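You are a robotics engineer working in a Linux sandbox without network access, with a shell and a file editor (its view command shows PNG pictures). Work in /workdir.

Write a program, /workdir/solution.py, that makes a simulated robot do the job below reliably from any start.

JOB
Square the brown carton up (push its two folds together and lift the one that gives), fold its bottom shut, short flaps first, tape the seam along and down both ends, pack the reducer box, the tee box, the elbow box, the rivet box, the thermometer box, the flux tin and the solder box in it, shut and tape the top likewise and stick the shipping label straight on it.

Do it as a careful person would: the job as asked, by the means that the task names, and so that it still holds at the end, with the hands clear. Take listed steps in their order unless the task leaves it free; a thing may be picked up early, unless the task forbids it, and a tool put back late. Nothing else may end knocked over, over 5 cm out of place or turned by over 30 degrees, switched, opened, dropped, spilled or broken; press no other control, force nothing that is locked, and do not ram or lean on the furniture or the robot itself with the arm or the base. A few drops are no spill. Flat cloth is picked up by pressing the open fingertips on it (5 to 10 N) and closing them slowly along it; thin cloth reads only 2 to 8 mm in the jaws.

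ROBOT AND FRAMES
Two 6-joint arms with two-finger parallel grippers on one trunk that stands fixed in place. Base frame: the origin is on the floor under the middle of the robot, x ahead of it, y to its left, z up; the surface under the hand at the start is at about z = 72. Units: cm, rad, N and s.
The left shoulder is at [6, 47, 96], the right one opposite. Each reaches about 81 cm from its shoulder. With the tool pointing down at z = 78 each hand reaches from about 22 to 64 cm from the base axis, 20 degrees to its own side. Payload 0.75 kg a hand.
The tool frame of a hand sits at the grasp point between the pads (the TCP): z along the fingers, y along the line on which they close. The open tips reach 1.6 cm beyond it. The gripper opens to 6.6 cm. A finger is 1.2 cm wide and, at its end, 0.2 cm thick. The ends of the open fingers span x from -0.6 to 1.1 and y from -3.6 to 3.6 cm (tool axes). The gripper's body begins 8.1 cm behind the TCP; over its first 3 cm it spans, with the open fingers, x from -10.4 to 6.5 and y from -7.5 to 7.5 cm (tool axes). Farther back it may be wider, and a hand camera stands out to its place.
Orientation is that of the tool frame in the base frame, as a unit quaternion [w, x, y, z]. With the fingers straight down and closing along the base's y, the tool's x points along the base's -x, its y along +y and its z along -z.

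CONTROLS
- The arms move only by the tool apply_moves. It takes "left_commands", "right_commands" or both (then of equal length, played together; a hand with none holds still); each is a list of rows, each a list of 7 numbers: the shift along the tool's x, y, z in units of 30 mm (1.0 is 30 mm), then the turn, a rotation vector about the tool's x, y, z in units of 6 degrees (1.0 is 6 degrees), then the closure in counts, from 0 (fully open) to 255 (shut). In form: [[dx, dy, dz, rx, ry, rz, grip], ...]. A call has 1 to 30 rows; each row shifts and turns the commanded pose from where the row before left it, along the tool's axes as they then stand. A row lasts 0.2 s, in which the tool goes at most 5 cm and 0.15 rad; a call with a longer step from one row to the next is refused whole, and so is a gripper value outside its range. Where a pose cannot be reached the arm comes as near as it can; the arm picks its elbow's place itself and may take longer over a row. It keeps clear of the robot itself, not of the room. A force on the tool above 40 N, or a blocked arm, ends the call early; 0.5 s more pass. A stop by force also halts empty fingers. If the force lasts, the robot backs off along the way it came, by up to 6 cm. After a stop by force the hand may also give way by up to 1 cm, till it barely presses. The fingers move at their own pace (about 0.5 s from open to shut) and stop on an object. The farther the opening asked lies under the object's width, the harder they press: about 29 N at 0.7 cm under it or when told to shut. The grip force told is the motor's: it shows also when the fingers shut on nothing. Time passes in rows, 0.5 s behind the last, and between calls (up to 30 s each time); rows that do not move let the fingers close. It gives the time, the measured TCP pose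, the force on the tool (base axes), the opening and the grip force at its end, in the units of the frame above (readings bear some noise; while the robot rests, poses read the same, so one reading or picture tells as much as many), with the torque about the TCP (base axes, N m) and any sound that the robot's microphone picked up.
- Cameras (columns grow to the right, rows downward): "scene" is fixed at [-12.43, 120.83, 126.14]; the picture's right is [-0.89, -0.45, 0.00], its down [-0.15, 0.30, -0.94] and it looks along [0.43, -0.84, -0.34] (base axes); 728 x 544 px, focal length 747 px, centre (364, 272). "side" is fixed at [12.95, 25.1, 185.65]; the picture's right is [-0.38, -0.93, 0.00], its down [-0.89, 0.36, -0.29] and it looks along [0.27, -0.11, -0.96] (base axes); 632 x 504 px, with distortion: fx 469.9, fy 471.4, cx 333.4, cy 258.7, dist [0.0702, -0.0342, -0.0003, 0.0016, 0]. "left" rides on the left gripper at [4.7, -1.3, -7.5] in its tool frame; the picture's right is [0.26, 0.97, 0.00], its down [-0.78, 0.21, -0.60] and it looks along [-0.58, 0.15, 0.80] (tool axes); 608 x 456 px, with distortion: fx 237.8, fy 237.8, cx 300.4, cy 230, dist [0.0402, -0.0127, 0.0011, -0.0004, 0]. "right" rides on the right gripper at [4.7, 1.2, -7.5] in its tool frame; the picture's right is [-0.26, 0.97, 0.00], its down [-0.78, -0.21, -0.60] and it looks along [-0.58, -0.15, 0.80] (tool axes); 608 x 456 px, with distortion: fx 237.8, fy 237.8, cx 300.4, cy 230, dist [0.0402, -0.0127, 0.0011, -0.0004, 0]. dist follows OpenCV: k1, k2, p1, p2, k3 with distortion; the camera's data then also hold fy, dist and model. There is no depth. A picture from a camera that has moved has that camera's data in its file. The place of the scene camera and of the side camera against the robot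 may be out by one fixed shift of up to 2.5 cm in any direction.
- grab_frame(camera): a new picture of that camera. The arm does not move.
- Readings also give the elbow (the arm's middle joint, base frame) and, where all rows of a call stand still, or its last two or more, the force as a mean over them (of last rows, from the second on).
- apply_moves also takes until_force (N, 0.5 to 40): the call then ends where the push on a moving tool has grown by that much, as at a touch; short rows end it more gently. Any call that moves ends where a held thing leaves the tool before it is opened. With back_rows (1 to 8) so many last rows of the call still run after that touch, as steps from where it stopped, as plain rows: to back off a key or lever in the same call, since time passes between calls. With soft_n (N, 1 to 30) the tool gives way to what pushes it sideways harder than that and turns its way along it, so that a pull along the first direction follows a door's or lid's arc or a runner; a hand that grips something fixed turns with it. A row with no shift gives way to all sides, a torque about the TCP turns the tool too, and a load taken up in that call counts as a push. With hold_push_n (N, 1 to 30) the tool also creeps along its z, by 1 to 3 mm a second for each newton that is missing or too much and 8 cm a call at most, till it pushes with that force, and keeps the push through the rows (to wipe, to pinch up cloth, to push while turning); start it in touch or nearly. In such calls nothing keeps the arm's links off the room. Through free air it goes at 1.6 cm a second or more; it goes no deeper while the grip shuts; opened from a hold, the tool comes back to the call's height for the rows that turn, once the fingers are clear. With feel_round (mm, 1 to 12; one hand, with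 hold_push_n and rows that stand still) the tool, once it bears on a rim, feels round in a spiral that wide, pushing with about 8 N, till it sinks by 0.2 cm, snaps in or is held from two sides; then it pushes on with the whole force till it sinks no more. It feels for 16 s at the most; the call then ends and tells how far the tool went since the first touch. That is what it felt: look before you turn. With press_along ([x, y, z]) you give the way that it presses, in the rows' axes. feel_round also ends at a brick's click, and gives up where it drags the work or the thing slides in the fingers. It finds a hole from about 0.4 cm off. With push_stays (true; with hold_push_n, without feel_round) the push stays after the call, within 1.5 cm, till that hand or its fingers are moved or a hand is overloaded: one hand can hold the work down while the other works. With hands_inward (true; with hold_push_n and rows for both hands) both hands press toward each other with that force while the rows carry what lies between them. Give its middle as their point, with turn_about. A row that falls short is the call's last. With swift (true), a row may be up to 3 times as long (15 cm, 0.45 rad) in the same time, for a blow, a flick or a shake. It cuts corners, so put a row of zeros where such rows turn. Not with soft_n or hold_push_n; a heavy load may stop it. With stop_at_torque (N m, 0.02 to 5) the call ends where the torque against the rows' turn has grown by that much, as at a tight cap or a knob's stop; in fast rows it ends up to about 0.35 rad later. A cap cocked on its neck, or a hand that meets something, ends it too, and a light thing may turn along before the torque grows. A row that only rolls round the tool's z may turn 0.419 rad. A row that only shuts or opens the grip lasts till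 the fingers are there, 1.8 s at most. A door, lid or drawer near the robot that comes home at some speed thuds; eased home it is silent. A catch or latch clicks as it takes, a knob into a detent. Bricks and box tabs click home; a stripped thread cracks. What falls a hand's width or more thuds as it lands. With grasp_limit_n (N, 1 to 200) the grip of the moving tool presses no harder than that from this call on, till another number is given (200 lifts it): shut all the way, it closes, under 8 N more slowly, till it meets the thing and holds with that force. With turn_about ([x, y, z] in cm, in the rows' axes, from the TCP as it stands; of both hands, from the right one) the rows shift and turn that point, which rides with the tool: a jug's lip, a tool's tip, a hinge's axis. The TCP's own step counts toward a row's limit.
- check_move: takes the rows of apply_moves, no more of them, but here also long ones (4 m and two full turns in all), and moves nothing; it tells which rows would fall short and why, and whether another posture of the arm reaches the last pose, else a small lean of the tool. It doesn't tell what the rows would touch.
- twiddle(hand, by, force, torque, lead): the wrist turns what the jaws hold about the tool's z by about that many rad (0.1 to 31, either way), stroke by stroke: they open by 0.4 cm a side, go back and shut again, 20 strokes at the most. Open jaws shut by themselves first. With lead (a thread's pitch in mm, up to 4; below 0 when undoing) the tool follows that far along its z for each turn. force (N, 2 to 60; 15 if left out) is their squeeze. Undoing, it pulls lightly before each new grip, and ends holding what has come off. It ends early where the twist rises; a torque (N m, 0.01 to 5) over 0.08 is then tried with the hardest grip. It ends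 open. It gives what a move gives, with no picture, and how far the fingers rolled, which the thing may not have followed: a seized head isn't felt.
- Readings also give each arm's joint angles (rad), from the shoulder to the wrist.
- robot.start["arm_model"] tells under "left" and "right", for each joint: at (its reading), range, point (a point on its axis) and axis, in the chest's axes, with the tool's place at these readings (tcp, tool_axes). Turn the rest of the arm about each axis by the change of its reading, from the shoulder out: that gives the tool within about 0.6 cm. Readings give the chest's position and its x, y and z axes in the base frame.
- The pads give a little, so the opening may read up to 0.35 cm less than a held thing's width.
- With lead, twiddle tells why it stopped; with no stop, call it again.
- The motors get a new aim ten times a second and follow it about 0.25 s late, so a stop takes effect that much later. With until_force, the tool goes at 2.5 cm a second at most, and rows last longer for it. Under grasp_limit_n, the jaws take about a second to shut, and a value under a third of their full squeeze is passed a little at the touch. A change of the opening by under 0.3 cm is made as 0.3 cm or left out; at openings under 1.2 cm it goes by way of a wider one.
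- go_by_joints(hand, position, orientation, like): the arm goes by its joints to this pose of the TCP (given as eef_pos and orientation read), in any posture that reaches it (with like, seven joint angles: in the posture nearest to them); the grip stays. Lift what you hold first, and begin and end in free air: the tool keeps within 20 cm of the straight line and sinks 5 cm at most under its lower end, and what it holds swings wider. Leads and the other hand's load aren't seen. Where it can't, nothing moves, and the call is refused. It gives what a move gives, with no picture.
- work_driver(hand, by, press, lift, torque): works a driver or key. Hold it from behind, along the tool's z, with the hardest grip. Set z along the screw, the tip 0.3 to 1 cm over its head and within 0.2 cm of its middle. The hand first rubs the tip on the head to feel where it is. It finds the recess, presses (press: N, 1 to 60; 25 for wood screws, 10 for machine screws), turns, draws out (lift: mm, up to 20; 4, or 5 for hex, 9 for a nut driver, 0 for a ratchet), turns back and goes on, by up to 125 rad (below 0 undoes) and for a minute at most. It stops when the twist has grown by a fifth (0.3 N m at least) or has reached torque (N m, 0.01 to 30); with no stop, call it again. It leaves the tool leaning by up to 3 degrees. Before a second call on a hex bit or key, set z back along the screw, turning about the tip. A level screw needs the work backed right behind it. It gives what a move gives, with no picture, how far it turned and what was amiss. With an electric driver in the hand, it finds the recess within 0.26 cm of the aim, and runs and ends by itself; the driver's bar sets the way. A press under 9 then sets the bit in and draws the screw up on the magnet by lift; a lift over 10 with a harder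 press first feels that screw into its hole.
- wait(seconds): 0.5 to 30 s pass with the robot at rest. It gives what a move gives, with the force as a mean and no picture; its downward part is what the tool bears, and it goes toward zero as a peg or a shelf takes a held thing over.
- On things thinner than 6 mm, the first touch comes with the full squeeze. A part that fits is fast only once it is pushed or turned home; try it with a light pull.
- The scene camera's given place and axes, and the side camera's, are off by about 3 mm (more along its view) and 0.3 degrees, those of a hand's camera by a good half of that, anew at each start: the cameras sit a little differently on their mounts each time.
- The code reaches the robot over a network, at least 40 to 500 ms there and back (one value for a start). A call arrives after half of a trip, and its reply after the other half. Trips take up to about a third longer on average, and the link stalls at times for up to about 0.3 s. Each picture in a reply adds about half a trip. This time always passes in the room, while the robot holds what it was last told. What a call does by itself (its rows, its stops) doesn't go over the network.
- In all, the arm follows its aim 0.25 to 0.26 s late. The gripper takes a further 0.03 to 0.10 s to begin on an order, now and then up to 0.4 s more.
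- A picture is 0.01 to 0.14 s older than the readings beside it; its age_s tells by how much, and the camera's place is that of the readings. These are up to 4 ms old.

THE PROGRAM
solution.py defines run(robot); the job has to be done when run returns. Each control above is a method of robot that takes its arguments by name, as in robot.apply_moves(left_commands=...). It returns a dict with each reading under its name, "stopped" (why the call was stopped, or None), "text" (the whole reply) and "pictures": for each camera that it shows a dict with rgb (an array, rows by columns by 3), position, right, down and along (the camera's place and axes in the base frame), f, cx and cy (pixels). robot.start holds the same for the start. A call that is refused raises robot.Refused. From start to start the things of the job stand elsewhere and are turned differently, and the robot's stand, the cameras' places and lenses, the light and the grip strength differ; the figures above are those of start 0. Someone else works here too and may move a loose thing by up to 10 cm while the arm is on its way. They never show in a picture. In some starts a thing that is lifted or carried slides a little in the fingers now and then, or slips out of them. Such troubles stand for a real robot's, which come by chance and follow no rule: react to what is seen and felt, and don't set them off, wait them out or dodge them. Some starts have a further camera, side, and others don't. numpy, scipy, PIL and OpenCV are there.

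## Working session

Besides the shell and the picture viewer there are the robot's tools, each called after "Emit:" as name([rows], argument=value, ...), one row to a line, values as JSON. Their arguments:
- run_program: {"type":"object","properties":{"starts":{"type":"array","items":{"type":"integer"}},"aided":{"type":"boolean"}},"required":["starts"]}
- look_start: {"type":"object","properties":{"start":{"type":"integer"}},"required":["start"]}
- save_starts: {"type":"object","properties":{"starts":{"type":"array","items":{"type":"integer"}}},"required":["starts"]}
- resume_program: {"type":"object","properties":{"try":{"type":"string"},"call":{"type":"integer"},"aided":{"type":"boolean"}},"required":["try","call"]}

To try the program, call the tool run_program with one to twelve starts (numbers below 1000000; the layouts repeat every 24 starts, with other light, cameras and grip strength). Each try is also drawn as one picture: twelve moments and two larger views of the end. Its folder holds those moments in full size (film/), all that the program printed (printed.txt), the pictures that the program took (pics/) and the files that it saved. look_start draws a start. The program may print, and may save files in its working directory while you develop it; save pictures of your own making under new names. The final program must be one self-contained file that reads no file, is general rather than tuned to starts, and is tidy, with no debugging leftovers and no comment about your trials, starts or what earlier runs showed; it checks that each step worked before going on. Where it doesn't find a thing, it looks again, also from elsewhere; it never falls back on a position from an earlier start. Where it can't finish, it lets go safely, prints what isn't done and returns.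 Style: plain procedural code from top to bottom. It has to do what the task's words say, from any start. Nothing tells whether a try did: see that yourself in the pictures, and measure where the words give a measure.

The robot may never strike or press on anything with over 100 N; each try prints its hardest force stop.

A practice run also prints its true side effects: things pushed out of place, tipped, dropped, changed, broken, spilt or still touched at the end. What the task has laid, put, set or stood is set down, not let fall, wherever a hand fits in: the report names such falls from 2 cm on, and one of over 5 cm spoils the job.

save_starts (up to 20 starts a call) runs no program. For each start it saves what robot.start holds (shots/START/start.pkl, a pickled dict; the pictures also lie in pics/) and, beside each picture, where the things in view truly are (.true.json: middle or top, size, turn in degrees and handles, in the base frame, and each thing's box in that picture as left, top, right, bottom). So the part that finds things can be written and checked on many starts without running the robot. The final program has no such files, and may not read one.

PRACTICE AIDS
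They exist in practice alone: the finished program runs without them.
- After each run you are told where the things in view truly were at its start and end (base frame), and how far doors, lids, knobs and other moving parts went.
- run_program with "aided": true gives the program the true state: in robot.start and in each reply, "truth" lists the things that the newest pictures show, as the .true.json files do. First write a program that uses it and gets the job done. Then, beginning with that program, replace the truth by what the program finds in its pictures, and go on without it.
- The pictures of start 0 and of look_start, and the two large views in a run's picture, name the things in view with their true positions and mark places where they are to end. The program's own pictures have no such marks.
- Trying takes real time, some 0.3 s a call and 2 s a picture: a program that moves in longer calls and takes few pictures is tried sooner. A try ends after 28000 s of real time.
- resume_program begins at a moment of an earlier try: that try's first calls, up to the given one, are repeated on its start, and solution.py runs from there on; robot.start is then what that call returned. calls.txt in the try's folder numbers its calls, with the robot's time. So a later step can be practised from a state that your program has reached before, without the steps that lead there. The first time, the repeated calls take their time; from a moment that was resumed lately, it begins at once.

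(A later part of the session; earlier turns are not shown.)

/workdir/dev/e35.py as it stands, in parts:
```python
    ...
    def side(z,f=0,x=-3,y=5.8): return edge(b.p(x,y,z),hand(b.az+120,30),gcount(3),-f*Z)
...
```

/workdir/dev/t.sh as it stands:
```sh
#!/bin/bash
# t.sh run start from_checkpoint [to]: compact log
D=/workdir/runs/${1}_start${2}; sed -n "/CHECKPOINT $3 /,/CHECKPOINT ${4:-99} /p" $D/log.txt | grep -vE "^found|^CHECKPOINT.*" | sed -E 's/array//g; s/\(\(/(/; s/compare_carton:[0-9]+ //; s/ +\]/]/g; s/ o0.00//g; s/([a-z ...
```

```bash
cd /workdir; cat dev/v.py; ls runs/070_start15/v/*.png | xargs -n1 basename | tr '\n' ' '; grep -E "TAPE|SEEN" runs/070_start15/log.txt | sed -E 's/array//g' | cut -c1-190
```

```text
# v.py cols width run start n1 n2 ... (n or n:x,y,w): montage of the program's own pictures
import sys,glob,cv2,numpy as np
cols,w=int(sys.argv[1]),int(sys.argv[2]); out=[]; a=sys.argv[3:]; D=None
for t in a:
    if '_' in t and ':' not in t: r,s=t.split('_'); D=f'/workdir/runs/{r}_start{s}'; continue
    n,*c=t.split(':')
    f=(sorted(glob.glob(f'{D}/film/*'))[int(n[1:])] if n[0]=='f' else min(glob.glob(f'{D}/v/*.png'),key=lambda f:abs(int(f.split('/')[-1].split('_')[0])-int(n)))); im=cv2.imread(f)
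    if c: x,y,k=map(int,c[0].split(',')); im=im[y:y+k*3//4,x:x+k]
    if f.endswith(('left.png','right.png')): im=im[::-1,::-1]
    im=cv2.resize(im,(w,w*3//4),interpolation=cv2.INTER_CUBIC if w>im.shape[1] else cv2.INTER_AREA); cv2.putText(im,D.split('/')[-1].replace('start','')+' '+f.split('/')[-1][:-4],(3,14),0,0.5,(255,0,255),1); out.append(im)
while len(out)%cols: out.append(out[0]*0)
cv2.imwrite('/tmp/m.png',np.vstack([np.hstack(out[i:i+cols]) for i in range(0,len(out),cols)]))
002_left.png 003_right.png 005_left.png 006_right.png 008_left.png 009_right.png 011_left.png 012_right.png 014_left.png 015_right.png 017_left.png 018_right.png 019_side.png 026_side.png 038_side.png 048_side.png 050_side.png 056_side.png 062_side.png 069_side.png 073_side.png 075_side.png 081_side.png 086_side.png 089_side.png 096_side.png 103_side.png 105_side.png 108_side.png 109_right.png 116_side.png 119_side.png 121_right.png 122_left.png 128_right.png 130_left.png 152_right.png 159_side.png 160_left.png 161_right.png 165_side.png 172_side.png 175_side.png 181_side.png 186_side.png 194_left.png 195_side.png 204_left.png 206_left.png 207_side.png 216_left.png 218_left.png 219_side.png 228_left.png 230_left.png 231_side.png 240_left.png 242_left.png 243_side.png 252_left.png 254_left.png 255_side.png 264_left.png 266_left.png 267_side.png 276_left.png 279_side.png 285_side.png 287_side.png 292_side.png 297_side.png 300_side.png 307_side.png 314_side.png 316_side.png 319_side.png 320_right.png 327_side.png 330_side.png 332_right.png 333_left.png 339_right.png 341_left.png 366_right.png 373_side.png 374_left.png 375_right.png 378_side.png 385_side.png 386_right.png 388_right.png 389_side.png 390_scene.png 404_side.png 405_scene.png [38] SEEN square_up:1247 [40.1 4.3 91.8] [0 0 0 0] 0.85 moved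 [0.7 0.7 -2 ] err [-0.1 -0 -0.2] z 80.85 left wall=90
[48] SEEN lock_square:1304 [39.7 4.7 92.2] [0 0 0 0] 0.83 moved [-0.4 0.4 0.4] err [-0.4 0.2 0.2] z 80.85 left wall=92
[50] SEEN lock_square:1308 [39.9 4.7 91.6] [100 0 0 0] 0.74 moved [0.1 0 -0.6] err [-0.4 0.2 -0.4] z 80.85 left b=107 left wall=91
[56] SEEN carry_round:1357 [40 3.2 91.6] [55 0 0 0] 0.94 moved [0.1 -1.5 0 ] err [-0.4 -0.6 0.6] z 80.9 left b=55 left wall=86
[62] SEEN tip_over:1376 [38.2 -1.1 91.4] [52 0 0 0] 0.52 moved [0 0 0] err [-0.3 -0.3 -0.6] z 85.6 left b=55 left wall=87
[69] SEEN fold_short_flaps:1452 [38.3 -1.1 91.4] [52 0 0 0] 0.47 moved [0.1 0 0 ] err [-0.2 -0.3 -0.6] z 85.6 left b=55 left wall=87
[75] SEEN fold_short_flaps:1465 [37.5 -1.4 89 ] [90 60 0 0] 0.53 moved [-0.8 -0.2 -2.4] err [-0.3 0 -1 ] z 85.6 left b=96 left wall=88 right b=62
[89] SEEN turn_for_taping:1496 [36.9 -1.2 90 ] [88 88 88 0] 0.38 moved [-0.6 0.1 1 ] err [-0.4 0.1 0 ] z 85.6 back b=90 left b=90 left wall=88 right b=90
[96] SEEN turn_for_taping:1506 [39.4 2.1 147 ] [85 85 50 0] 0.56 moved [0.4 0.1 -3 ] err [-0.4 -0.1 -1 ] z 85.6 back b=50 left b=86 right b=89
[105] SEEN fold_near_flap:1522 [39.6 2 148 ] [85 85 52 46] 0.63 moved [0.2 -0.1 1 ] err [-0.2 0 0 ] z 85.6 back b=53 front b=47 left b=89 left wall=88 right b=89
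[116] SEEN run_tape:1725 [39.4 2.1 147.8] [85 85 52 46] 0.46 moved [-0.2 0.1 -0.2] err [-0.5 0.2 -0.2] z 85.6 back b=53 front b=47 left b=89 left wall=88
[119] SEEN run_tape:1729 [39.5 2.2 146.8] [90 90 90 90] 0.47 moved [0.1 0 -1 ] err [-0.3 0 -0.2] z 85.6 back b=90 front b=89 left b=90 left wall=88
[159] SEEN seam_is_taped:1752 [39.6 2.1 147.2] [90 90 90 90] 0.63 moved [0.1 -0.1 0.4] err [-0.3 -0 0.2] z 85.6 left b=90 left wall=88 right b=90
TAPE [10 -1 -8 -10 -8 -1 9] [90 88 60 63] ['red tape gun']
[165] SEEN carry_round:1357 [39.6 2.1 147.2] [90 90 90 90] 0.62 moved [0 0 0] err [-0.3 -0 0.2] z 85.6 left b=90 left wall=88 right b=90
[172] SEEN tip_over:1376 [42 2.4 91.3] [0 0 0 0] 1.07 moved [0 0 0] err [-0.5 0.3 0.3] z 80.8 left b=90 left wall=88 right b=90
[175] SEEN carry_round:1357 [42 2.4 91.3] [0 0 0 0] 1.08 moved [0 0 0] err [-0.5 0.3 0.3] z 80.8 left b=90 left wall=88 right b=90
[181] SEEN tip_over:1376 [36.3 5.1 90 ] [0 0 0 0] 0.44 moved [0 0 0] err [-0.3 0.1 1 ] z 77.2 left b=90 left wall=88 right b=90
[186] SEEN spread_long_flaps:1794 [36.6 5.1 90 ] [0 0 0 0] 0.36 moved [0.4 0 0 ] err [0 0.1 1 ] z 77.2 left wall=88
[195] SEEN pack:1858 [36.5 5.2 89.4] [0 0 -10 -10] 0.47 moved [-0.1 0.2 -0.6] err [-0.2 0.1 0.4] z 77.2 back t=-8 front t=-10 left b=90 left wall=88
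[207] SEEN pack:1858 [36.5 5.5 89 ] [0 0 -10 -10] 0.50 moved [0 0.2 -0.4] err [-0.2 0.4 0 ] z 77.2 back t=-8 front t=-10 left b=90 left wall=88
[219] SEEN pack:1858 [36.5 5.6 89 ] [0 0 -10 -10] 0.52 moved [0 0.1 0 ] err [-0.2 0.5 0 ] z 77.2 front b=90 front t=-10 left b=90 left wall=88
[231] SEEN pack:1858 [36.5 5.5 89 ] [0 0 -10 -10] 0.53 moved [0 -0.1 0 ] err [-0.2 0.4 0 ] z 77.2 front t=-10 left b=90 left wall=88
[243] SEEN pack:1858 [36.7 5.5 89.6] [0 0 -10 -10] 0.53 moved [0.2 0 0.6] err [-0 0.4 0.6] z 77.2 front t=-10 left b=90 left wall=88
[255] SEEN pack:1858 [36.5 5.8 89 ] [0 0 -10 -10] 0.54 moved [-0.1 0.2 -0.6] err [-0.3 0.5 0 ] z 77.2 left b=90 left wall=88
[267] SEEN pack:1858 [36.6 5.8 89 ] [0 0 -10 -10] 0.56 moved [0.1 0 0 ] err [-0.2 0.5 0 ] z 77.2 front t=-10 left b=90 left wall=88
[279] SEEN fold_short_flaps:1452 [36.6 5.8 89 ] [0 0 -10 -10] 0.56 moved [0 0 0] err [-0.1 0.5 0 ] z 77.2 back t=-8 front t=-10 left wall=88
[287] SEEN fold_short_flaps:1465 [36.3 5.5 89.8] [90 76 -10 -10] 0.52 moved [-0.4 -0.3 0.8] err [-0.4 0 0.8] z 77.2 back t=-8 front t=-10 left b=90 left t=91 left wall=88
[300] SEEN turn_for_taping:1496 [35.7 5 87.8] [88 88 84 -10] 0.40 moved [-0.6 -0.5 -2 ] err [-0.5 -0.1 0.8] z 77.2 back t=-8 front t=90 left b=90 left t=90 left wall=88
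[307] SEEN turn_for_taping:1506 [39.8 2.4 146.6] [85 85 50 -5] 0.48 moved [0.8 0.4 -3.4] err [-0.2 -0.1 0.6] z 77.2 front t=51 left t=89 right t=86
[316] SEEN fold_near_flap:1522 [39.6 2.4 146.2] [85 85 52 46] 0.64 moved [-0.1 0 -0.4] err [-0.4 -0.1 0.2] z 77.2 back t=46 front t=53 left b=90 left t=89 left wall=88
[327] SEEN run_tape:1725 [39.5 2.5 146.6] [85 85 52 46] 0.43 moved [-0.1 0.1 0.4] err [-0.4 0.1 0.6] z 77.2 back t=46 front t=53 left t=89 left wall=88 right t=89
[330] SEEN run_tape:1729 [39.4 2.5 147 ] [90 90 90 90] 0.53 moved [-0.1 0 0.4] err [-0.5 0.1 1 ] z 77.2 back t=90 front t=90 left b=90 left t=90 left wall=88
[373] SEEN seam_is_taped:1752 [39.7 2.4 146.6] [90 90 90 90] 0.69 moved [0.2 -0.1 -0.4] err [-0.3 0 0.6] z 77.2 left b=90 left t=90 left wall=88 right t=90
TAPE [9 -1 -8 -9 -6 0 9] [83 77 59 56] ['red tape gun']
[385] SEEN stick_label:1910 [39.7 2.4 146.6] [90 90 90 90] 0.60 moved [0 0 0] err [-0.3 -0.1 0.6] z 77.2 back t=90 front t=90 left t=90 left wall=88 right t=90
```

```bash
cd /workdir; dev/t.sh 070 8 1 4; echo; dev/t.sh 070 2 1 3 | tail -42
```

```text
squaring [46 -5.7 -90] [1.2 1.7 3.7] best [40 -7.2 -86] 0.36
[20 42] drag_flat:1184 l p[45.7 9.5 82.1] d[-0.1 -0 -0.2] a1 F[-6 5 1]
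[21 44] drag_flat:1184 r p[45.8 -20.5 83.4] d[0 0.4 0.5] a1 F[-1 -1 2]
[22 46] drag_flat:1185 l p[46 9.7 76.8] d[0.2 0.2 0] a1 F[1 -1 1] r p[45.4 -20.8 77.5] d[-0.4 0.1 0.1] a1 F[0 -0 2]
[23 51] drag_flat:1186 l p[39.1 8.2 79.9] d[0.3 0.3 -0.4] a1 F[0 -1 -5] r p[40.9 -22.2 80.4] d[0 0.1 -0.4] a0 F[0 0 -4]
[24 54] place_fla:1198 l p[34.8 15.1 81] d[0.4 0.3 -0.3] a1 F[5 -4 -4]
[25 57] place_fla:1199 r p[39.1 -26.3 82.7] d[0 -0.1 -0.5] a0 F[5 3 -3] o6.60
[26] THINGS carton[0.5 0.1 -0.3] order[0.5 0.2 0.7] tape[0.7 0.2 -0.4] tape[0.4 0.5 -0.4] label[0.7 0.4 -1.2] reducer[0.4 0.1 0.2] tee[0.5 0.1 0.8] elbow[0.5 0.1 0.8] riv
squaring [40.8 -6.8 -85.3] [0.6 1 1.4] best [41 -7.3 -90] 0.37
[27 62] square_up:1233 l p[35.1 15.4 78.9] d[0.2 0.3 0.2] a0 F[-2 1 2] r p[40.3 -25.6 79.7] d[0.2 0.3 0.2] a0 F[-3 -3 2] o6.60
[28 63] square_up:1234 l p[35.2 15.4 75.9] d[0.2 0.4 0.2] a0 F[-3 4 2] r p[40.1 -25.9 76.7] d[0 -0 0.1] a1 F[1 1 3] o6.60
[29 64] square_up:1235 l p[35.2 14.8 75.8] d[0.3 -0.2 0.1] a1 F[-2 3 3]
[30 66] square_up:1235 l p[34.8 15.1 75.6] d[-0.1 0 -0.1] a0 F[1 -1 1]
[31 67] square_up:1236 l p[35.1 14.9 73.7] d[0.1 -0.1 0] a0 F[-2 3 3] r p[40 -26.1 74.3] d[-0.1 -0.2 -0.3] a1 F[-3 -3 4] o6.60
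[32 69] square_up:1237 l p[35.3 14.6 73.7] d[0.3 0.4 0] a0 F[-3 5 4] r p[40.1 -25.2 74.4] d[0 -0.1 -0.1] a0 F[-4 -4 3] o6.60
felt {'left': 0.001306718265766449, 'right': -0.12150182181370894}
[33 71] lift:1227 l p[35 14.1 73.7] d[-0.1 -0.3 0] a1 F[1 7 0] r p[39.9 -24.9 74.3] d[-0.1 0.4 -0.1] a1 F[2 -10 6] o6.60
overshoot (2, 12, 0) 0.7
[34 75] lift:1227 l p[35.2 13.4 73.7] d[0.1 0.1 0] a1 F[-6 21 3] r p[39.4 -24.7 80] d[-0.6 0.5 -0.2] a2 F[2 -15 -1] o6.61
overshoot (22, 18, 3) 0.4
[35 78] lift:1227 l p[35.6 9.3 73.7] d[0.2 0.2 -0.2] a1 F[-4 12 3] r p[39.6 -24.4 86.6] d[-0.4 0.3 -0.2] a1 F[0 -6 -0] o6.60
overshoot (50, 7, 4) 0.2
[36 82] lift:1227 l p[35.7 7.9 73.9] d[0.1 0.1 -0.4] a1 F[2 1 -1] r p[39.1 -15.1 90.7] d[-0.1 0.3 -0] a1 F[-1 -5 9] o6.60
overshoot (90, 3, 12) 0.2
[37 84] square_up:1246 l p[35.4 9.8 83.9] d[-0 -0.1 -0.3] a0 F[4 -4 -4]
[38] SEEN square_up:1247 [40.6 -4.7 93.7] [0 0 0 0] 0.85 moved [-0.1 0.5 -1] err [0.5 0.3 0.7] z 80.85 left wall=90
[39 88] pin:1281 l p[39.7 3.4 94.4] d[-0.3 -0.4 -0] a1 F[1 0 2] o4.00
[40 91] pin:1282 l p[40.4 3.8 91.3] d[0.4 -0 0.9] a1 F[-3 1 26] o4.00
[41 94] unpin:1288 r p[39.3 -17.5 96.5] d[-0.1 -0.2 -0.3] a0 F[1 2 -3] o6.60
[42 98] pin:1281 r p[38.3 -6.3 94.4] d[-0.1 -0.1 -0.2] a1 F[0 0 4] o6.00
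[43 100] pin:1282 r p[38.3 -6.2 90.8] d[-0.1 0 0.2] a1 F[-3 -9 20] o6.00
[44 103] unpin:1288 l p[39.7 5.8 95.8] d[-0.2 -0 -0.6] a1 F[0 -1 -4] o4.00
[45 105] lock_squa:1303 l p[39.7 5.6 102.1] d[-0.1 -0.2 -0.4] a1 F[-0 -0 -4] o4.00
[46 108] lock_squa:1303 l p[29.7 21.4 88.3] d[0.3 -0.1 -0.1] a1 F[1 -1 2] o4.00
[47 110] lock_squa:1303 l p[29.3 11.5 82.1] d[0 0.1 -0.3] a1 F[-2 2 3]
[48] SEEN lock_squa:1304 [40.7 -7.4 94.1] [0 0 0 0] 0.70 moved [0.1 -2.7 0.4] err [0.5 -0.8 1.1] z 80.75 left wall=79
[49 116] lock_squa:1307 l p[38.1 1.9 81.7] d[1.7 1.7 -0.7] a4 F[-2 4 4]
[50] SEEN lock_squa:1308 [40.8 -16 100.7] [100 0 0 0] 0.36 moved [0.1 -8.6 6.5] err [-2.3 -3.6 0.7] z 77.0 left wall=33
lock angle 216
BODY lock_squa:1314 left [20 4.5 87.6] 5.5
[51 120] lock_squa:1314 l p[31.3 -8.5 81.1] d[3.6 -9.2 -1.3] a29 F[1 -7 -5] SHORT left row 10 (row 10: the arm would meet the robot's body; short by 0.8 cm and 0.052 rad)
[52 123] unpin:1288 r p[38.8 -8.3 96.4] d[0 -0.2 -0.2] a1 F[1 1 -3] o6.00
slant left (54, 45) 0.45
[53 126] carry_rou:1356 l p[35.2 0.9 87.9] d[-0.1 0.2 0.7] a1 F[0 1 -4] o3.79
slant right (54, 45) 0.45
[54 130] carry_rou:1356 r p[41.8 -33.7 94.1] d[0 -0 -1.1] a1 F[5 0 -2] o6.00
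[55 132] carry_rou:1356 r p[41.4 -33.7 88.5] d[-0.3 -0.1 -0.6] a1 F[1 0 2] o3.79
[56] SEEN carry_rou:1357 [38.9 -15 103.3] [55 0 0 0] 0.48 moved [-1.9 1 2.6] err [-2.6 -3.6 0.3] z 76.15 left wall=26
[57 134] carry_rou:1358 l p[33.2 0.1 81] d[0.2 0 0.8] a1 F[-1 4 3] o3.79 r p[40.3 -31.2 81.9] d[0 -0.1 -0.3] a0 F[-0 -0 4] o3.78
[58 136] carry_rou:1359 l p[32.2 -3.4 81.3] d[-1.2 -1.5 1.1] a3 F[-2 5 2] o3.79 r p[37.9 -27.2 81.7] d[-1.9 2 -0.5] a5 F[3 0 -4] o3.79
[59 143] carry_rou:1360 l p[37 10.5 88.7] d[-1.3 -2.5 0.9] a4 F[-3 3 2] o3.79 r p[38.9 -12.7 88.4] d[-1.5 2.3 0.6] a2 F[-1 -2 3] o3.79
[60 144] carry_rou:1362 l p[38.5 15.2 87.7] d[0.1 -0.3 -0] a1 F[6 -3 -4] o3.79 r p[40.1 -17.7 87.4] d[-0.2 -0.2 -0.3] a1 F[6 2 -4] o3.79
[61 146] carry_rou:1363 l p[38.6 17.8 96.7] d[0.3 -0.2 -0.1] a2 F[0 -0 -3] o3.79 r p[40.1 -20.1 96.4] d[-0.2 -0.1 -0.4] a1 F[1 1 -3] o3.79
tipped? 0.3 0.3
[62] SEEN tip_over:1376 [35.9 -0.8 102.2] [50 0 0 0] 0.30 moved [0 0 0] err [-5.1 6.7 2.2] z 75.5 left wall=22

[24 47] place_fla:1198 l p[35.9 30.1 81.1] d[-0.1 0.2 -0.1] a1 F[5 -2 -4]
[25 50] place_fla:1199 r p[37.9 -11.4 83] d[0.2 -0.1 -0.2] a0 F[4 6 -4] o6.60
[26] THINGS carton[0.5 -0.2 0.4] order[0.5 -0.2 0.3] tape[0.6 -0 0.6] tape[0.2 -0.1 -0.2] label[0.5 -0.1 0.6] reducer[0.5 -0.3 0] tee[0.5 -0.3 0.6] elbow[0.5 -0.2 0.2] ri
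squaring [40.9 7.6 -89.6] [1.6 6.6 7.7] best [40 7.6 -90] 1.08
[27 53] square_up:1233 l p[37 29.9 79] d[0.3 0.1 0.3] a1 F[-4 2 3] r p[38.9 -11.4 79.9] d[0.1 -0 0.4] a1 F[-3 -4 2] o6.60
[28 54] square_up:1234 l p[37 30 75.9] d[0.2 0.2 0.2] a0 F[-3 2 3] r p[38.9 -11.5 76.6] d[0.1 -0.1 0.1] a0 F[1 1 3] o6.60
[29 55] square_up:1235 l p[36.8 29.7 75.6] d[0.1 -0.1 -0.1] a0 F[-3 1 3]
CLEAR square_up:1236 left reducer box 0.2
[30 56] square_up:1236 l p[36.7 29.9 73.6] d[-0 0.1 -0.1] a0 F[-2 1 3] r p[38.7 -11.5 74.3] d[-0.2 -0.1 -0.2] a1 F[-3 -4 3] o6.60
CLEAR square_up:1237 left reducer box 0.2
[31 58] square_up:1237 l p[36.8 29.3 73.6] d[0.1 0.3 -0.1] a1 F[-3 3 2] r p[38.8 -10.6 74.2] d[-0 -0 -0.3] a0 F[-4 -6 1] o6.60
felt {'left': -0.08621523397296471, 'right': -0.2755924739533526}
CLEAR lift:1227 left reducer box 0.1
[32 60] lift:1227 l p[37 29.3 73.6] d[0.2 0 -0] a1 F[1 14 7] r p[38.7 -10.6 74.1] d[-0.1 0.2 -0.1] a1 F[3 -9 5] o6.60
overshoot (2, 12, 0) 0.1
CLEAR lift:1227 left reducer box 0.1
[33 64] lift:1227 l p[37.3 28.7 73.5] d[0.6 0.6 -0.1] a2 F[-3 21 0] r p[37.8 -10.4 79.2] d[-1 0.2 -0.8] a3 F[-2 -18 -0] o6.60
overshoot (22, 18, 3) -0.3
CLEAR lift:1227 left reducer box -0.1
[34 66] lift:1227 l p[37.3 24.8 73.7] d[0.6 0.9 -0.2] a2 F[-3 12 2] r p[38.4 -10 86.5] d[-0.5 0.1 -0.2] a2 F[-2 -9 3] o6.60
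overshoot (50, 7, 4) -0.7
[35 70] lift:1227 l p[37 23.3 73.9] d[0.2 0.7 -0.3] a1 F[0 6 1] r p[38.9 -0.6 91.3] d[0.1 0.2 0.7] a1 F[-2 -7 18] o6.58
overshoot (90, 3, 12) -0.5
CLEAR square_up:1246 left reducer box 0.3
[36 72] square_up:1246 l p[36.6 24.7 83.7] d[-0.2 0.1 -0.5] a1 F[4 -2 -3]
[37] SEEN square_up:1247 [40.8 9.4 91.4] [0 0 0 0] 0.66 moved [-0.1 0.2 1] err [0.5 -0.7 0.4] z 81.0 left wall=88
[38 75] pin:1281 l p[40.4 18.1 94.1] d[-0.2 0.2 -0.3] a1 F[1 -0 3] o4.00
[39 77] pin:1282 l p[40.9 18.1 91] d[0.3 0.2 0.6] a1 F[-3 -0 28] o4.00
[40 80] unpin:1288 r p[38.7 -2.7 96.3] d[-0 0.1 -0.4] a0 F[3 4 -1] o6.60
[41 84] pin:1281 r p[38.4 7.9 94.4] d[-0.2 -0.1 -0.2] a1 F[2 0 2] o5.98
[42 86] pin:1282 r p[38.5 8.2 91] d[-0.1 0.2 0.4] a1 F[-4 -10 20] o5.98
[43 89] unpin:1288 l p[40.5 19.9 95.9] d[-0.1 0 -0.5] a1 F[1 -1 -4] o4.00
[44 90] lock_squa:1303 l p[40.5 19.8 102.1] d[-0 -0.1 -0.3] a0 F[1 -1 -3] o4.00
[45 94] lock_squa:1303 l p[30.4 35.9 88.1] d[0.2 -0.1 -0.3] a0 F[1 -0 1] o4.00
[46 96] lock_squa:1303 l p[30.1 26 82] d[-0.2 0 -0.4] a0 F[-2 0 4]
[47] SEEN lock_squa:1304 [40.9 6.7 91] [0 0 0 0] 0.74 moved [0.1 -2.7 -0.4] err [0.4 -2 0] z 80.7 left wall=78
[48 101] lock_squa:1307 l p[37.9 15.5 82] d[0.8 1 -0.4] a3 F[-2 2 2]
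[49] SEEN lock_squa:1308 [45.1 -3.1 106.4] [100 0 0 0] 0.48 moved [4.2 -9.8 15.3] err [-1.2 -6.5 0.4] z 76.45 left wall=29
lock angle 239
CLEAR lock_squa:1314 left hand -0.1
[50 106] lock_squa:1314 l p[30.2 12.4 81.9] d[-0.2 0.2 -0.5] a1 F[2 -1 -6]
[51 109] unpin:1288 r p[39.1 6.1 96] d[-0 -0 -0.5] a0 F[1 2 -3] o5.98
```

```bash
cd /workdir; cat > /tmp/a.py <<'E'
import pickle,glob,numpy as np,sys
np.set_printoptions(precision=1,suppress=True,linewidth=200)
for d in sorted(glob.glob('runs/068_*')+glob.glob('runs/070_*')):
    print(d)
    for f in sorted(glob.glob(d+'/v/*side.pkl')):
        K=pickle.load(open(f,'rb'))
        if K['who'].startswith(('lock','square_up')):
            r=K['S']['reply']; T=K['T']
            print('  ',f[-12:-9],K['who'],'R',np.array(r['right_eef_pos']),np.array(r['right_wrist_force']),'bottom',T.get('brown carton',{}).get('centre'),T.get('brown carton',{}).get('yaw'),'top',T.get('back wall',{}).get('centre'),T.get('left wall',{}).get('now'))
E
python3 /tmp/a.py; for s in 15 16; do P="pin" dev/t.sh 070 $s 2 3; done
```

```text
runs/068_start15
   045 square_up:1245 R [38.3 -6.7 90.8] [-0.4 -4.2  8.2] bottom [40.5, 4.1, 72.2] -88.0 top [40.5, 4.2, 89.5] 90.2
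   055 lock_square:1302 R [39.6  2.1 91.7] [-0.5 -4.1 19.4] bottom [40.5, 4.1, 72.2] -88.0 top [40.5, 2.6, 89.5] 84.8
   057 lock_square:1306 R [42.6  0.1 91.7] [ 7.  -4.7 15.6] bottom [44.6, 1.0, 72.2] -92.0 top [44.6, 0.2, 89.5] 87.1
   059 lock_square:1306 R [42.2  0.4 91.7] [ 7.2 -3.6 16.9] bottom [44.6, 0.8, 72.2] -93.0 top [44.5, 0.4, 89.5] 88.4
runs/068_start16
   036 square_up:1245 R [42.5 -2.5 91.3] [-1.9 -3.9 14.2] bottom [42.9, 7.4, 72.2] -90.0 top [43.0, 6.8, 89.5] 88.1
   046 lock_square:1302 R [39.6  6.5 91.8] [ 0.1 -2.6 22. ] bottom [43.0, 7.4, 72.2] -90.0 top [43.0, 7.1, 89.5] 88.7
   048 lock_square:1306 R [39.8  6.3 91.8] [-0.4 -2.4 20.4] bottom [43.2, 7.5, 72.2] -91.0 top [43.2, 6.9, 89.5] 87.9
runs/068_start2
   043 square_up:1245 R [36.1 -1.3 90.7] [-1.2 -4.   9. ] bottom [38.1, 9.3, 72.2] -91.0 top [38.1, 10.0, 89.5] 92.5
   053 lock_square:1302 R [37.1  7.8 90.8] [ 0.6 -0.7 18.1] bottom [38.1, 9.3, 72.2] -91.0 top [38.1, 10.7, 89.5] 94.8
   055 lock_square:1306 R [38.1  7.3 90.9] [ 3.4  0.5 18.6] bottom [39.2, 9.5, 72.2] -93.0 top [39.2, 10.1, 89.5] 92.2
   057 lock_square:1306 R [38.2  7.2 90.9] [ 3.7 -0.6 18.4] bottom [39.4, 9.4, 72.2] -94.0 top [39.4, 10.0, 89.5] 92.0
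runs/068_start8
   038 square_up:1245 R [ 39.1 -15.5  90.9] [-0.9 -2.8  6.4] bottom [40.2, -5.0, 72.2] -88.0 top [40.2, -4.8, 89.5] 90.5
   048 lock_square:1302 R [37.6 -5.6 90.7] [ 1.2 -3.6 19.2] bottom [40.2, -5.0, 72.2] -88.0 top [40.2, -5.9, 89.5] 86.7
   050 lock_square:1306 R [39.  -6.6 90.7] [ 5.4 -2.  16.5] bottom [41.9, -6.4, 72.2] -92.0 top [41.9, -7.1, 89.5] 87.7
   052 lock_square:1306 R [39.1 -6.5 90.7] [ 3.7 -3.7 17. ] bottom [41.9, -6.4, 72.2] -92.0 top [41.9, -7.1, 89.5] 87.7
runs/070_start15
   038 square_up:1247 R [37.7 -6.4 90.8] [-1.7 -5.3  9. ] bottom [40.2, 4.3, 72.2] -88.0 top [40.2, 4.4, 89.5] 90.3
   048 lock_square:1304 R [39.5  2.3 91.7] [ 1.2 -0.1 18.6] bottom [40.2, 4.3, 72.2] -88.0 top [40.1, 4.8, 89.5] 91.6
   050 lock_square:1308 R [39.6  2.2 91.7] [ 1.2 -1.  19.3] bottom [40.3, 4.4, 72.2] -88.0 top [40.3, 4.7, 89.5] 91.2
runs/070_start16
   037 square_up:1247 R [41.3 -2.8 91.9] [-2.7 -8.6 18.6] bottom [42.8, 7.6, 72.2] -89.0 top [42.8, 6.3, 89.5] 85.6
   047 lock_square:1304 R [39.6  5.8 91.8] [ 0.8 -2.3 21.2] bottom [42.8, 7.6, 72.2] -89.0 top [42.8, 6.6, 89.5] 86.3
   049 lock_square:1308 R [41.   5.  91.8] [ 3.3 -2.7 19. ] bottom [44.3, 6.3, 72.2] -90.0 top [44.2, 5.7, 89.5] 87.7
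   051 lock_square:1308 R [41.   5.  91.8] [ 2.2 -4.4 20.2] bottom [44.3, 6.3, 72.2] -91.0 top [44.3, 5.6, 89.5] 87.7
runs/070_start2
   037 square_up:1247 R [38.5 -1.3 91.3] [ 0.1 -4.2 19.5] bottom [40.5, 10.3, 72.3] -89.0 top [40.1, 9.8, 89.7] 88.2
   047 lock_square:1304 R [39.   7.4 90.6] [-3.3 -7.2 18.9] bottom [40.5, 10.5, 72.2] -89.0 top [40.5, 7.0, 89.2] 78.2
   049 lock_square:1308 R [37.8  7.3 87.5] [0.4 0.2 1.6] bottom [44.2, 10.6, 72.2] -74.0 top [48.3, -3.8, 80.7] 28.6
runs/070_start8
   038 square_up:1247 R [ 39.1 -15.6  90.9] [-1.9 -3.4  7.3] bottom [40.1, -5.1, 72.2] -87.0 top [40.1, -4.9, 89.5] 90.5
   048 lock_square:1304 R [37.3 -5.9 90.5] [-2.  -6.2 18.6] bottom [40.1, -5.0, 72.2] -87.0 top [40.3, -8.1, 89.3] 79.4
   050 lock_square:1308 R [36.  -5.9 88.4] [-0.5  1.2  1.4] bottom [41.9, -5.4, 72.2] -80.0 top [44.4, -19.5, 81.8] 32.7
[39 80] pin:1281 l p[39.8 12.9 94.3] d[-0.1 -0 -0.1] a0 F[2 -1 2] o4.00
[40 83] pin:1282 l p[40 12.8 91.4] d[0.2 -0.1 1] a1 F[-1 -2 28] o4.00
[41 86] unpin:1288 r p[38 -8.6 96.6] d[0.2 -0.2 -0.3] a0 F[1 2 -4] o6.60
[42 90] pin:1281 r p[37.8 2.8 94.4] d[-0.1 -0.2 -0.2] a1 F[0 1 2] o6.00
[43 92] pin:1282 r p[38 3 91.2] d[0.1 0.1 0.7] a1 F[-2 -7 21] o6.00
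[44 95] unpin:1288 l p[39.7 14.8 96.1] d[-0 -0.1 -0.3] a1 F[-0 -1 -3] o4.00
[52 114] unpin:1288 r p[38.1 0.8 96.1] d[0.1 -0.2 -0.4] a1 F[0 1 -3] o6.00
[38 76] pin:1281 l p[42.4 14.6 94.2] d[-0.1 -0.1 -0.2] a0 F[1 0 3] o4.00
[39 79] pin:1282 l p[42.2 14.6 91.3] d[-0.3 -0.1 0.8] a0 F[-1 -2 26] o4.03
[40 82] unpin:1288 r p[41.2 -5.4 96] d[-0.2 0.2 -0.5] a1 F[0 1 -4] o6.59
[41 86] pin:1281 r p[40.3 4.9 94.4] d[-0.2 0.1 -0.2] a0 F[1 1 2] o6.00
[42 88] pin:1282 r p[40.4 5 91.4] d[-0.1 0.2 0.8] a1 F[-0 -5 22] o5.98
[43 91] unpin:1288 l p[42.3 17 96.2] d[-0.1 0.3 -0.2] a1 F[1 0 -4] o4.00
[53 112] unpin:1288 r p[40.3 2.7 95.9] d[-0.1 -0.1 -0.6] a1 F[1 3 -4] o6.00
```

```bash
cd /workdir; python3 dev/v.py 3 420 070_8 38:150,60,330 48:150,60,330 50:150,60,330 070_15 38:150,60,330 48:150,60,330 50:150,60,330
```

```text
(no output)
```

View /tmp/m.png

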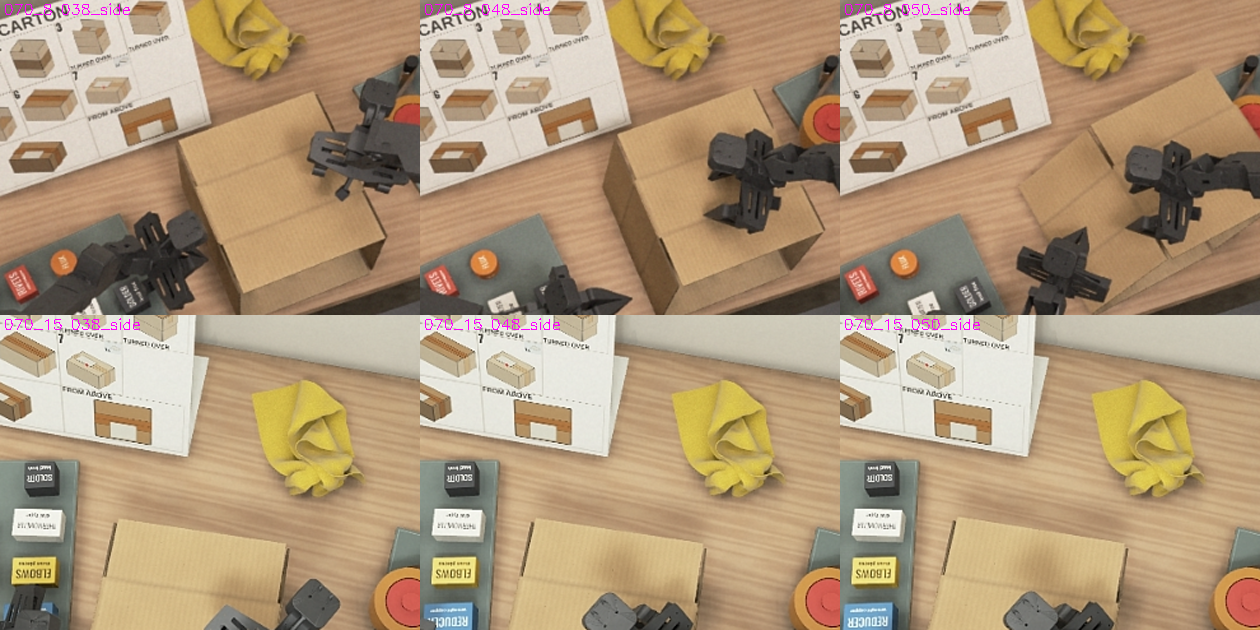

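```bash
cd /workdir; dev/t.sh 070 16 4; echo; dev/t.sh 070 15 5 6;  dev/t.sh 070 15 23 24; python3 dev/v.py 3 420 070_16 76:130,60,330 82:130,60,330 87:130,60,330 90:130,60,330 070_15 81:130,160,330 86:130,160,330
```

```text
[64 133] fold_shor:1445 r p[39.8 -20 102] d[-0.5 -0.1 -0.8] a2 F[0 1 -4] o3.81
[65 137] fold_shor:1445 r p[37.8 -19.3 100.1] d[-0.1 -0.2 -1.6] a2 F[1 1 -4] o3.81
[66 138] fold_shor:1445 r p[37.9 -19.2 101] d[-0.1 -0.1 -0.6] a1 F[0 0 -3]
[67 139] fold_shor:1451 l p[37.9 18.2 102.5] d[-0.4 0.2 -0.2] a1 F[0 -2 -3] o3.81
[68 144] fold_shor:1451 l p[37.2 9.2 104.8] d[0 0.3 -0.5] a1 F[-5 6 -4] o3.81
[69 145] fold_shor:1451 l p[37.3 9.1 99.1] d[0.1 0.1 -0.2] a0 F[0 0 2] o6.59
[70] SEEN fold_shor:1452 [38.1 -1.1 90.9] [54 0 0 0] 0.42 moved [-0.2 0.4 2.4] err [-0.1 -0 -0.1] z 85.6 left b=57 left wall=87
[71 147] fold_shor:1454 r p[38.2 -16.7 98.1] d[-0.2 -0 -0.1] a0 F[-4 -4 -1] l p[36.3 9.4 95.8] d[-0.2 0.2 -0.5] a1 F[6 -6 0] o6.59
[72 150] fold_shor:1459 l p[37.1 8.8 92.6] d[0.6 0.4 1.6] a2 F[-7 12 20] o6.59
[73 154] fold_shor:1460 r p[38.1 -8.3 89.6] d[-0.2 0.3 -0.2] a1 F[0 4 4]
[74] truth ([38.7, -1.1, 85.6]), 90.0) left b=75 left wall=88 right b=123
[75 158] fold_shor:1463 r p[47 -8.9 102.2] d[0.1 -0.2 -0.3] a0 F[-8 -6 -3] o4.96
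[76] SEEN fold_shor:1465 [38.6 -1.1 90.3] [90 82 0 0] 0.43 moved [0.5 0 -0.7] err [-0.1 -0 0.3] z 85.6 left b=75 left wall=88 right b=103
[77 161] fold_far_:1471 r p[46.9 -8.4 95.9] d[-0.1 0.1 -0.2] a0 F[-9 -6 -3] o3.97
[78 162] fold_far_:1473 r p[46.9 -8.4 95.9] d[-0.1 0.1 -0.2] a0 F[0 -0 1] o3.97
[79 164] fold_far_:1473 r p[46.8 -8.4 96.1] d[-0.1 0.1 -0.1] a0 F[-2 -2 -3] o3.97
[80 165] fold_far_:1474 r p[47.1 -8.5 92.4] d[0.2 -0 0.5] a1 F[5 5 15] o2.59
[81 167] fold_far_:1475 r p[47.3 -8.5 92.4] d[-0.1 -0 0.4] a1 F[-9 -8 8] o0.27
[82 170] fold_far_:1477 r p[46.9 -8.6 93.5] d[0.6 -0.1 1.9] a2 F[-1 -5 23] o4.14
[83] truth ([38.6, -1.4, 85.6]), 90.0) back b=18 left b=76 left wall=88 right b=87
[84 175] fold_far_:1480 l p[41.5 7 101.5] d[-0.2 -0 0.2] a0 F[-7 5 -2] o3.60
[85 178] fold_far_:1481 l p[40 6.3 95.1] d[-1 -0.7 -0.5] a1 F[3 -3 1] o3.60
[86 179] fold_far_:1482 r p[46.5 -8.9 92.5] d[0.6 -0.4 0.6] a1 F[5 5 -1] o1.41
[87 183] fold_far_:1485 r p[42.4 -20.5 102.7] d[0.2 0 -0.1] a0 F[2 -0 -4] o4.00
[88] truth ([37.5, -1.8, 85.6]), 77.0) back b=23 left b=78 left wall=88 right b=94
[89 185] fold_far_:1487 l p[39.5 6.8 91.9] d[-0.1 -0.2 -0.1] a1 F[1 -2 7] o3.58
[90 188] turn_for_:1495 r p[30.3 -8.7 103.4] d[0.3 -0 0.3] a1 F[1 2 2] o4.99
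[91] SEEN turn_for_:1496 [37.5 -1.7 76.5] [88 88 24 0] 0.46 moved [-1.1 -0.6 -13.7] err [0 -0 -0.5] z 85.7 back b=23 left b=96 left wall=88 right b=88
TROUBLE turn the carton for the bottom seam the far flap is not folded
[93] truth ([37.5, -1.7, 85.7]), 77.0) back b=22 left b=97 left wall=88 right b=88

[76 161] fold_far_:1471 r p[45.5 -8.8 96.2] d[-0.2 0.1 0] a1 F[-7 -6 -2] o4.00
[77 163] fold_far_:1473 r p[45.7 -8.9 96.1] d[0 0 -0.1] a0 F[-5 -3 -1] o4.00
[78 164] fold_far_:1474 r p[45.7 -8.9 92.3] d[0 0 0.3] a0 F[-2 -2 13] o2.62
[79 166] fold_far_:1475 r p[46.3 -9 92.4] d[0.3 -0.1 0.4] a0 F[-8 -6 8] o0.30
[80 170] fold_far_:1477 r p[44.9 -8.8 91.8] d[-0 0.1 0.2] a1 F[-1 -2 10] o0.30
[81] truth ([37.8, -1.4, 85.6]), 90.0) back b=46 left b=96 left wall=89 right b=91
[82 174] fold_far_:1480 l p[40.6 6.5 101.2] d[-0.2 -0.2 -0.2] a0 F[-6 6 -3] o3.60
[83 177] fold_far_:1481 l p[40.4 6.8 95.9] d[0.4 0.1 0.3] a1 F[8 -3 7] o3.67
[84 179] fold_far_:1482 r p[44.5 -9 91.7] d[-0.1 -0.1 -0.2] a1 F[1 2 -2] o1.34
[85 183] fold_far_:1485 r p[40.7 -20.8 102.8] d[-0 0 -0.1] a0 F[1 1 -4] o4.01
[86] truth ([36.8, -1.4, 85.6]), 90.0) back b=50 left b=86 left wall=88 right b=97
[87 185] fold_far_:1487 l p[38.9 6.5 92.5] d[0.3 -0.3 0.5] a2 F[3 -2 16] o3.62
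[288 600] fold_far_:1471 r p[44.5 -2 87.8] d[-0 -0 -0.2] a0 F[-8 -7 -1] o4.00
[289 602] fold_far_:1474 r p[44.5 -1.9 83.8] d[-0 0.1 -0] a0 F[5 3 13] o2.63
[290 604] fold_far_:1475 r p[44.8 -2 83.9] d[-0.1 -0 0.1] a1 F[-9 -7 7] o0.28
[291 607] fold_far_:1477 r p[43.9 -2 83.4] d[0.1 -0 -0] a2 F[-1 -2 10] o0.29
[292] truth ([37.1, 5.2, 77.2]), 88.0) front t=45 left b=90 left t=91 left wall=88 right t=87
[293 612] fold_far_:1480 l p[39.3 13.5 93.2] d[-0.1 -0.1 0] a0 F[-4 3 -1] o3.59
[294 615] fold_far_:1481 l p[39.4 13.5 88.2] d[0.8 -0 0.8] a2 F[10 -3 9] o3.68
[295 617] fold_far_:1482 r p[43.8 -2 83.6] d[0.3 -0 -0.2] a1 F[4 6 -2] o1.42
[296 621] fold_far_:1485 r p[39.8 -13.9 94.6] d[0.1 0.1 -0.1] a1 F[1 1 -3] o4.01
[297] truth ([36.2, 5 , 77.2]), 87.0) back t=-8 front t=52 left b=90 left t=89 left wall=88 right t=86
[298 623] fold_far_:1487 l p[37.3 13.3 84.1] d[-0 -0.2 0.2] a1 F[-1 1 14] o3.54
```

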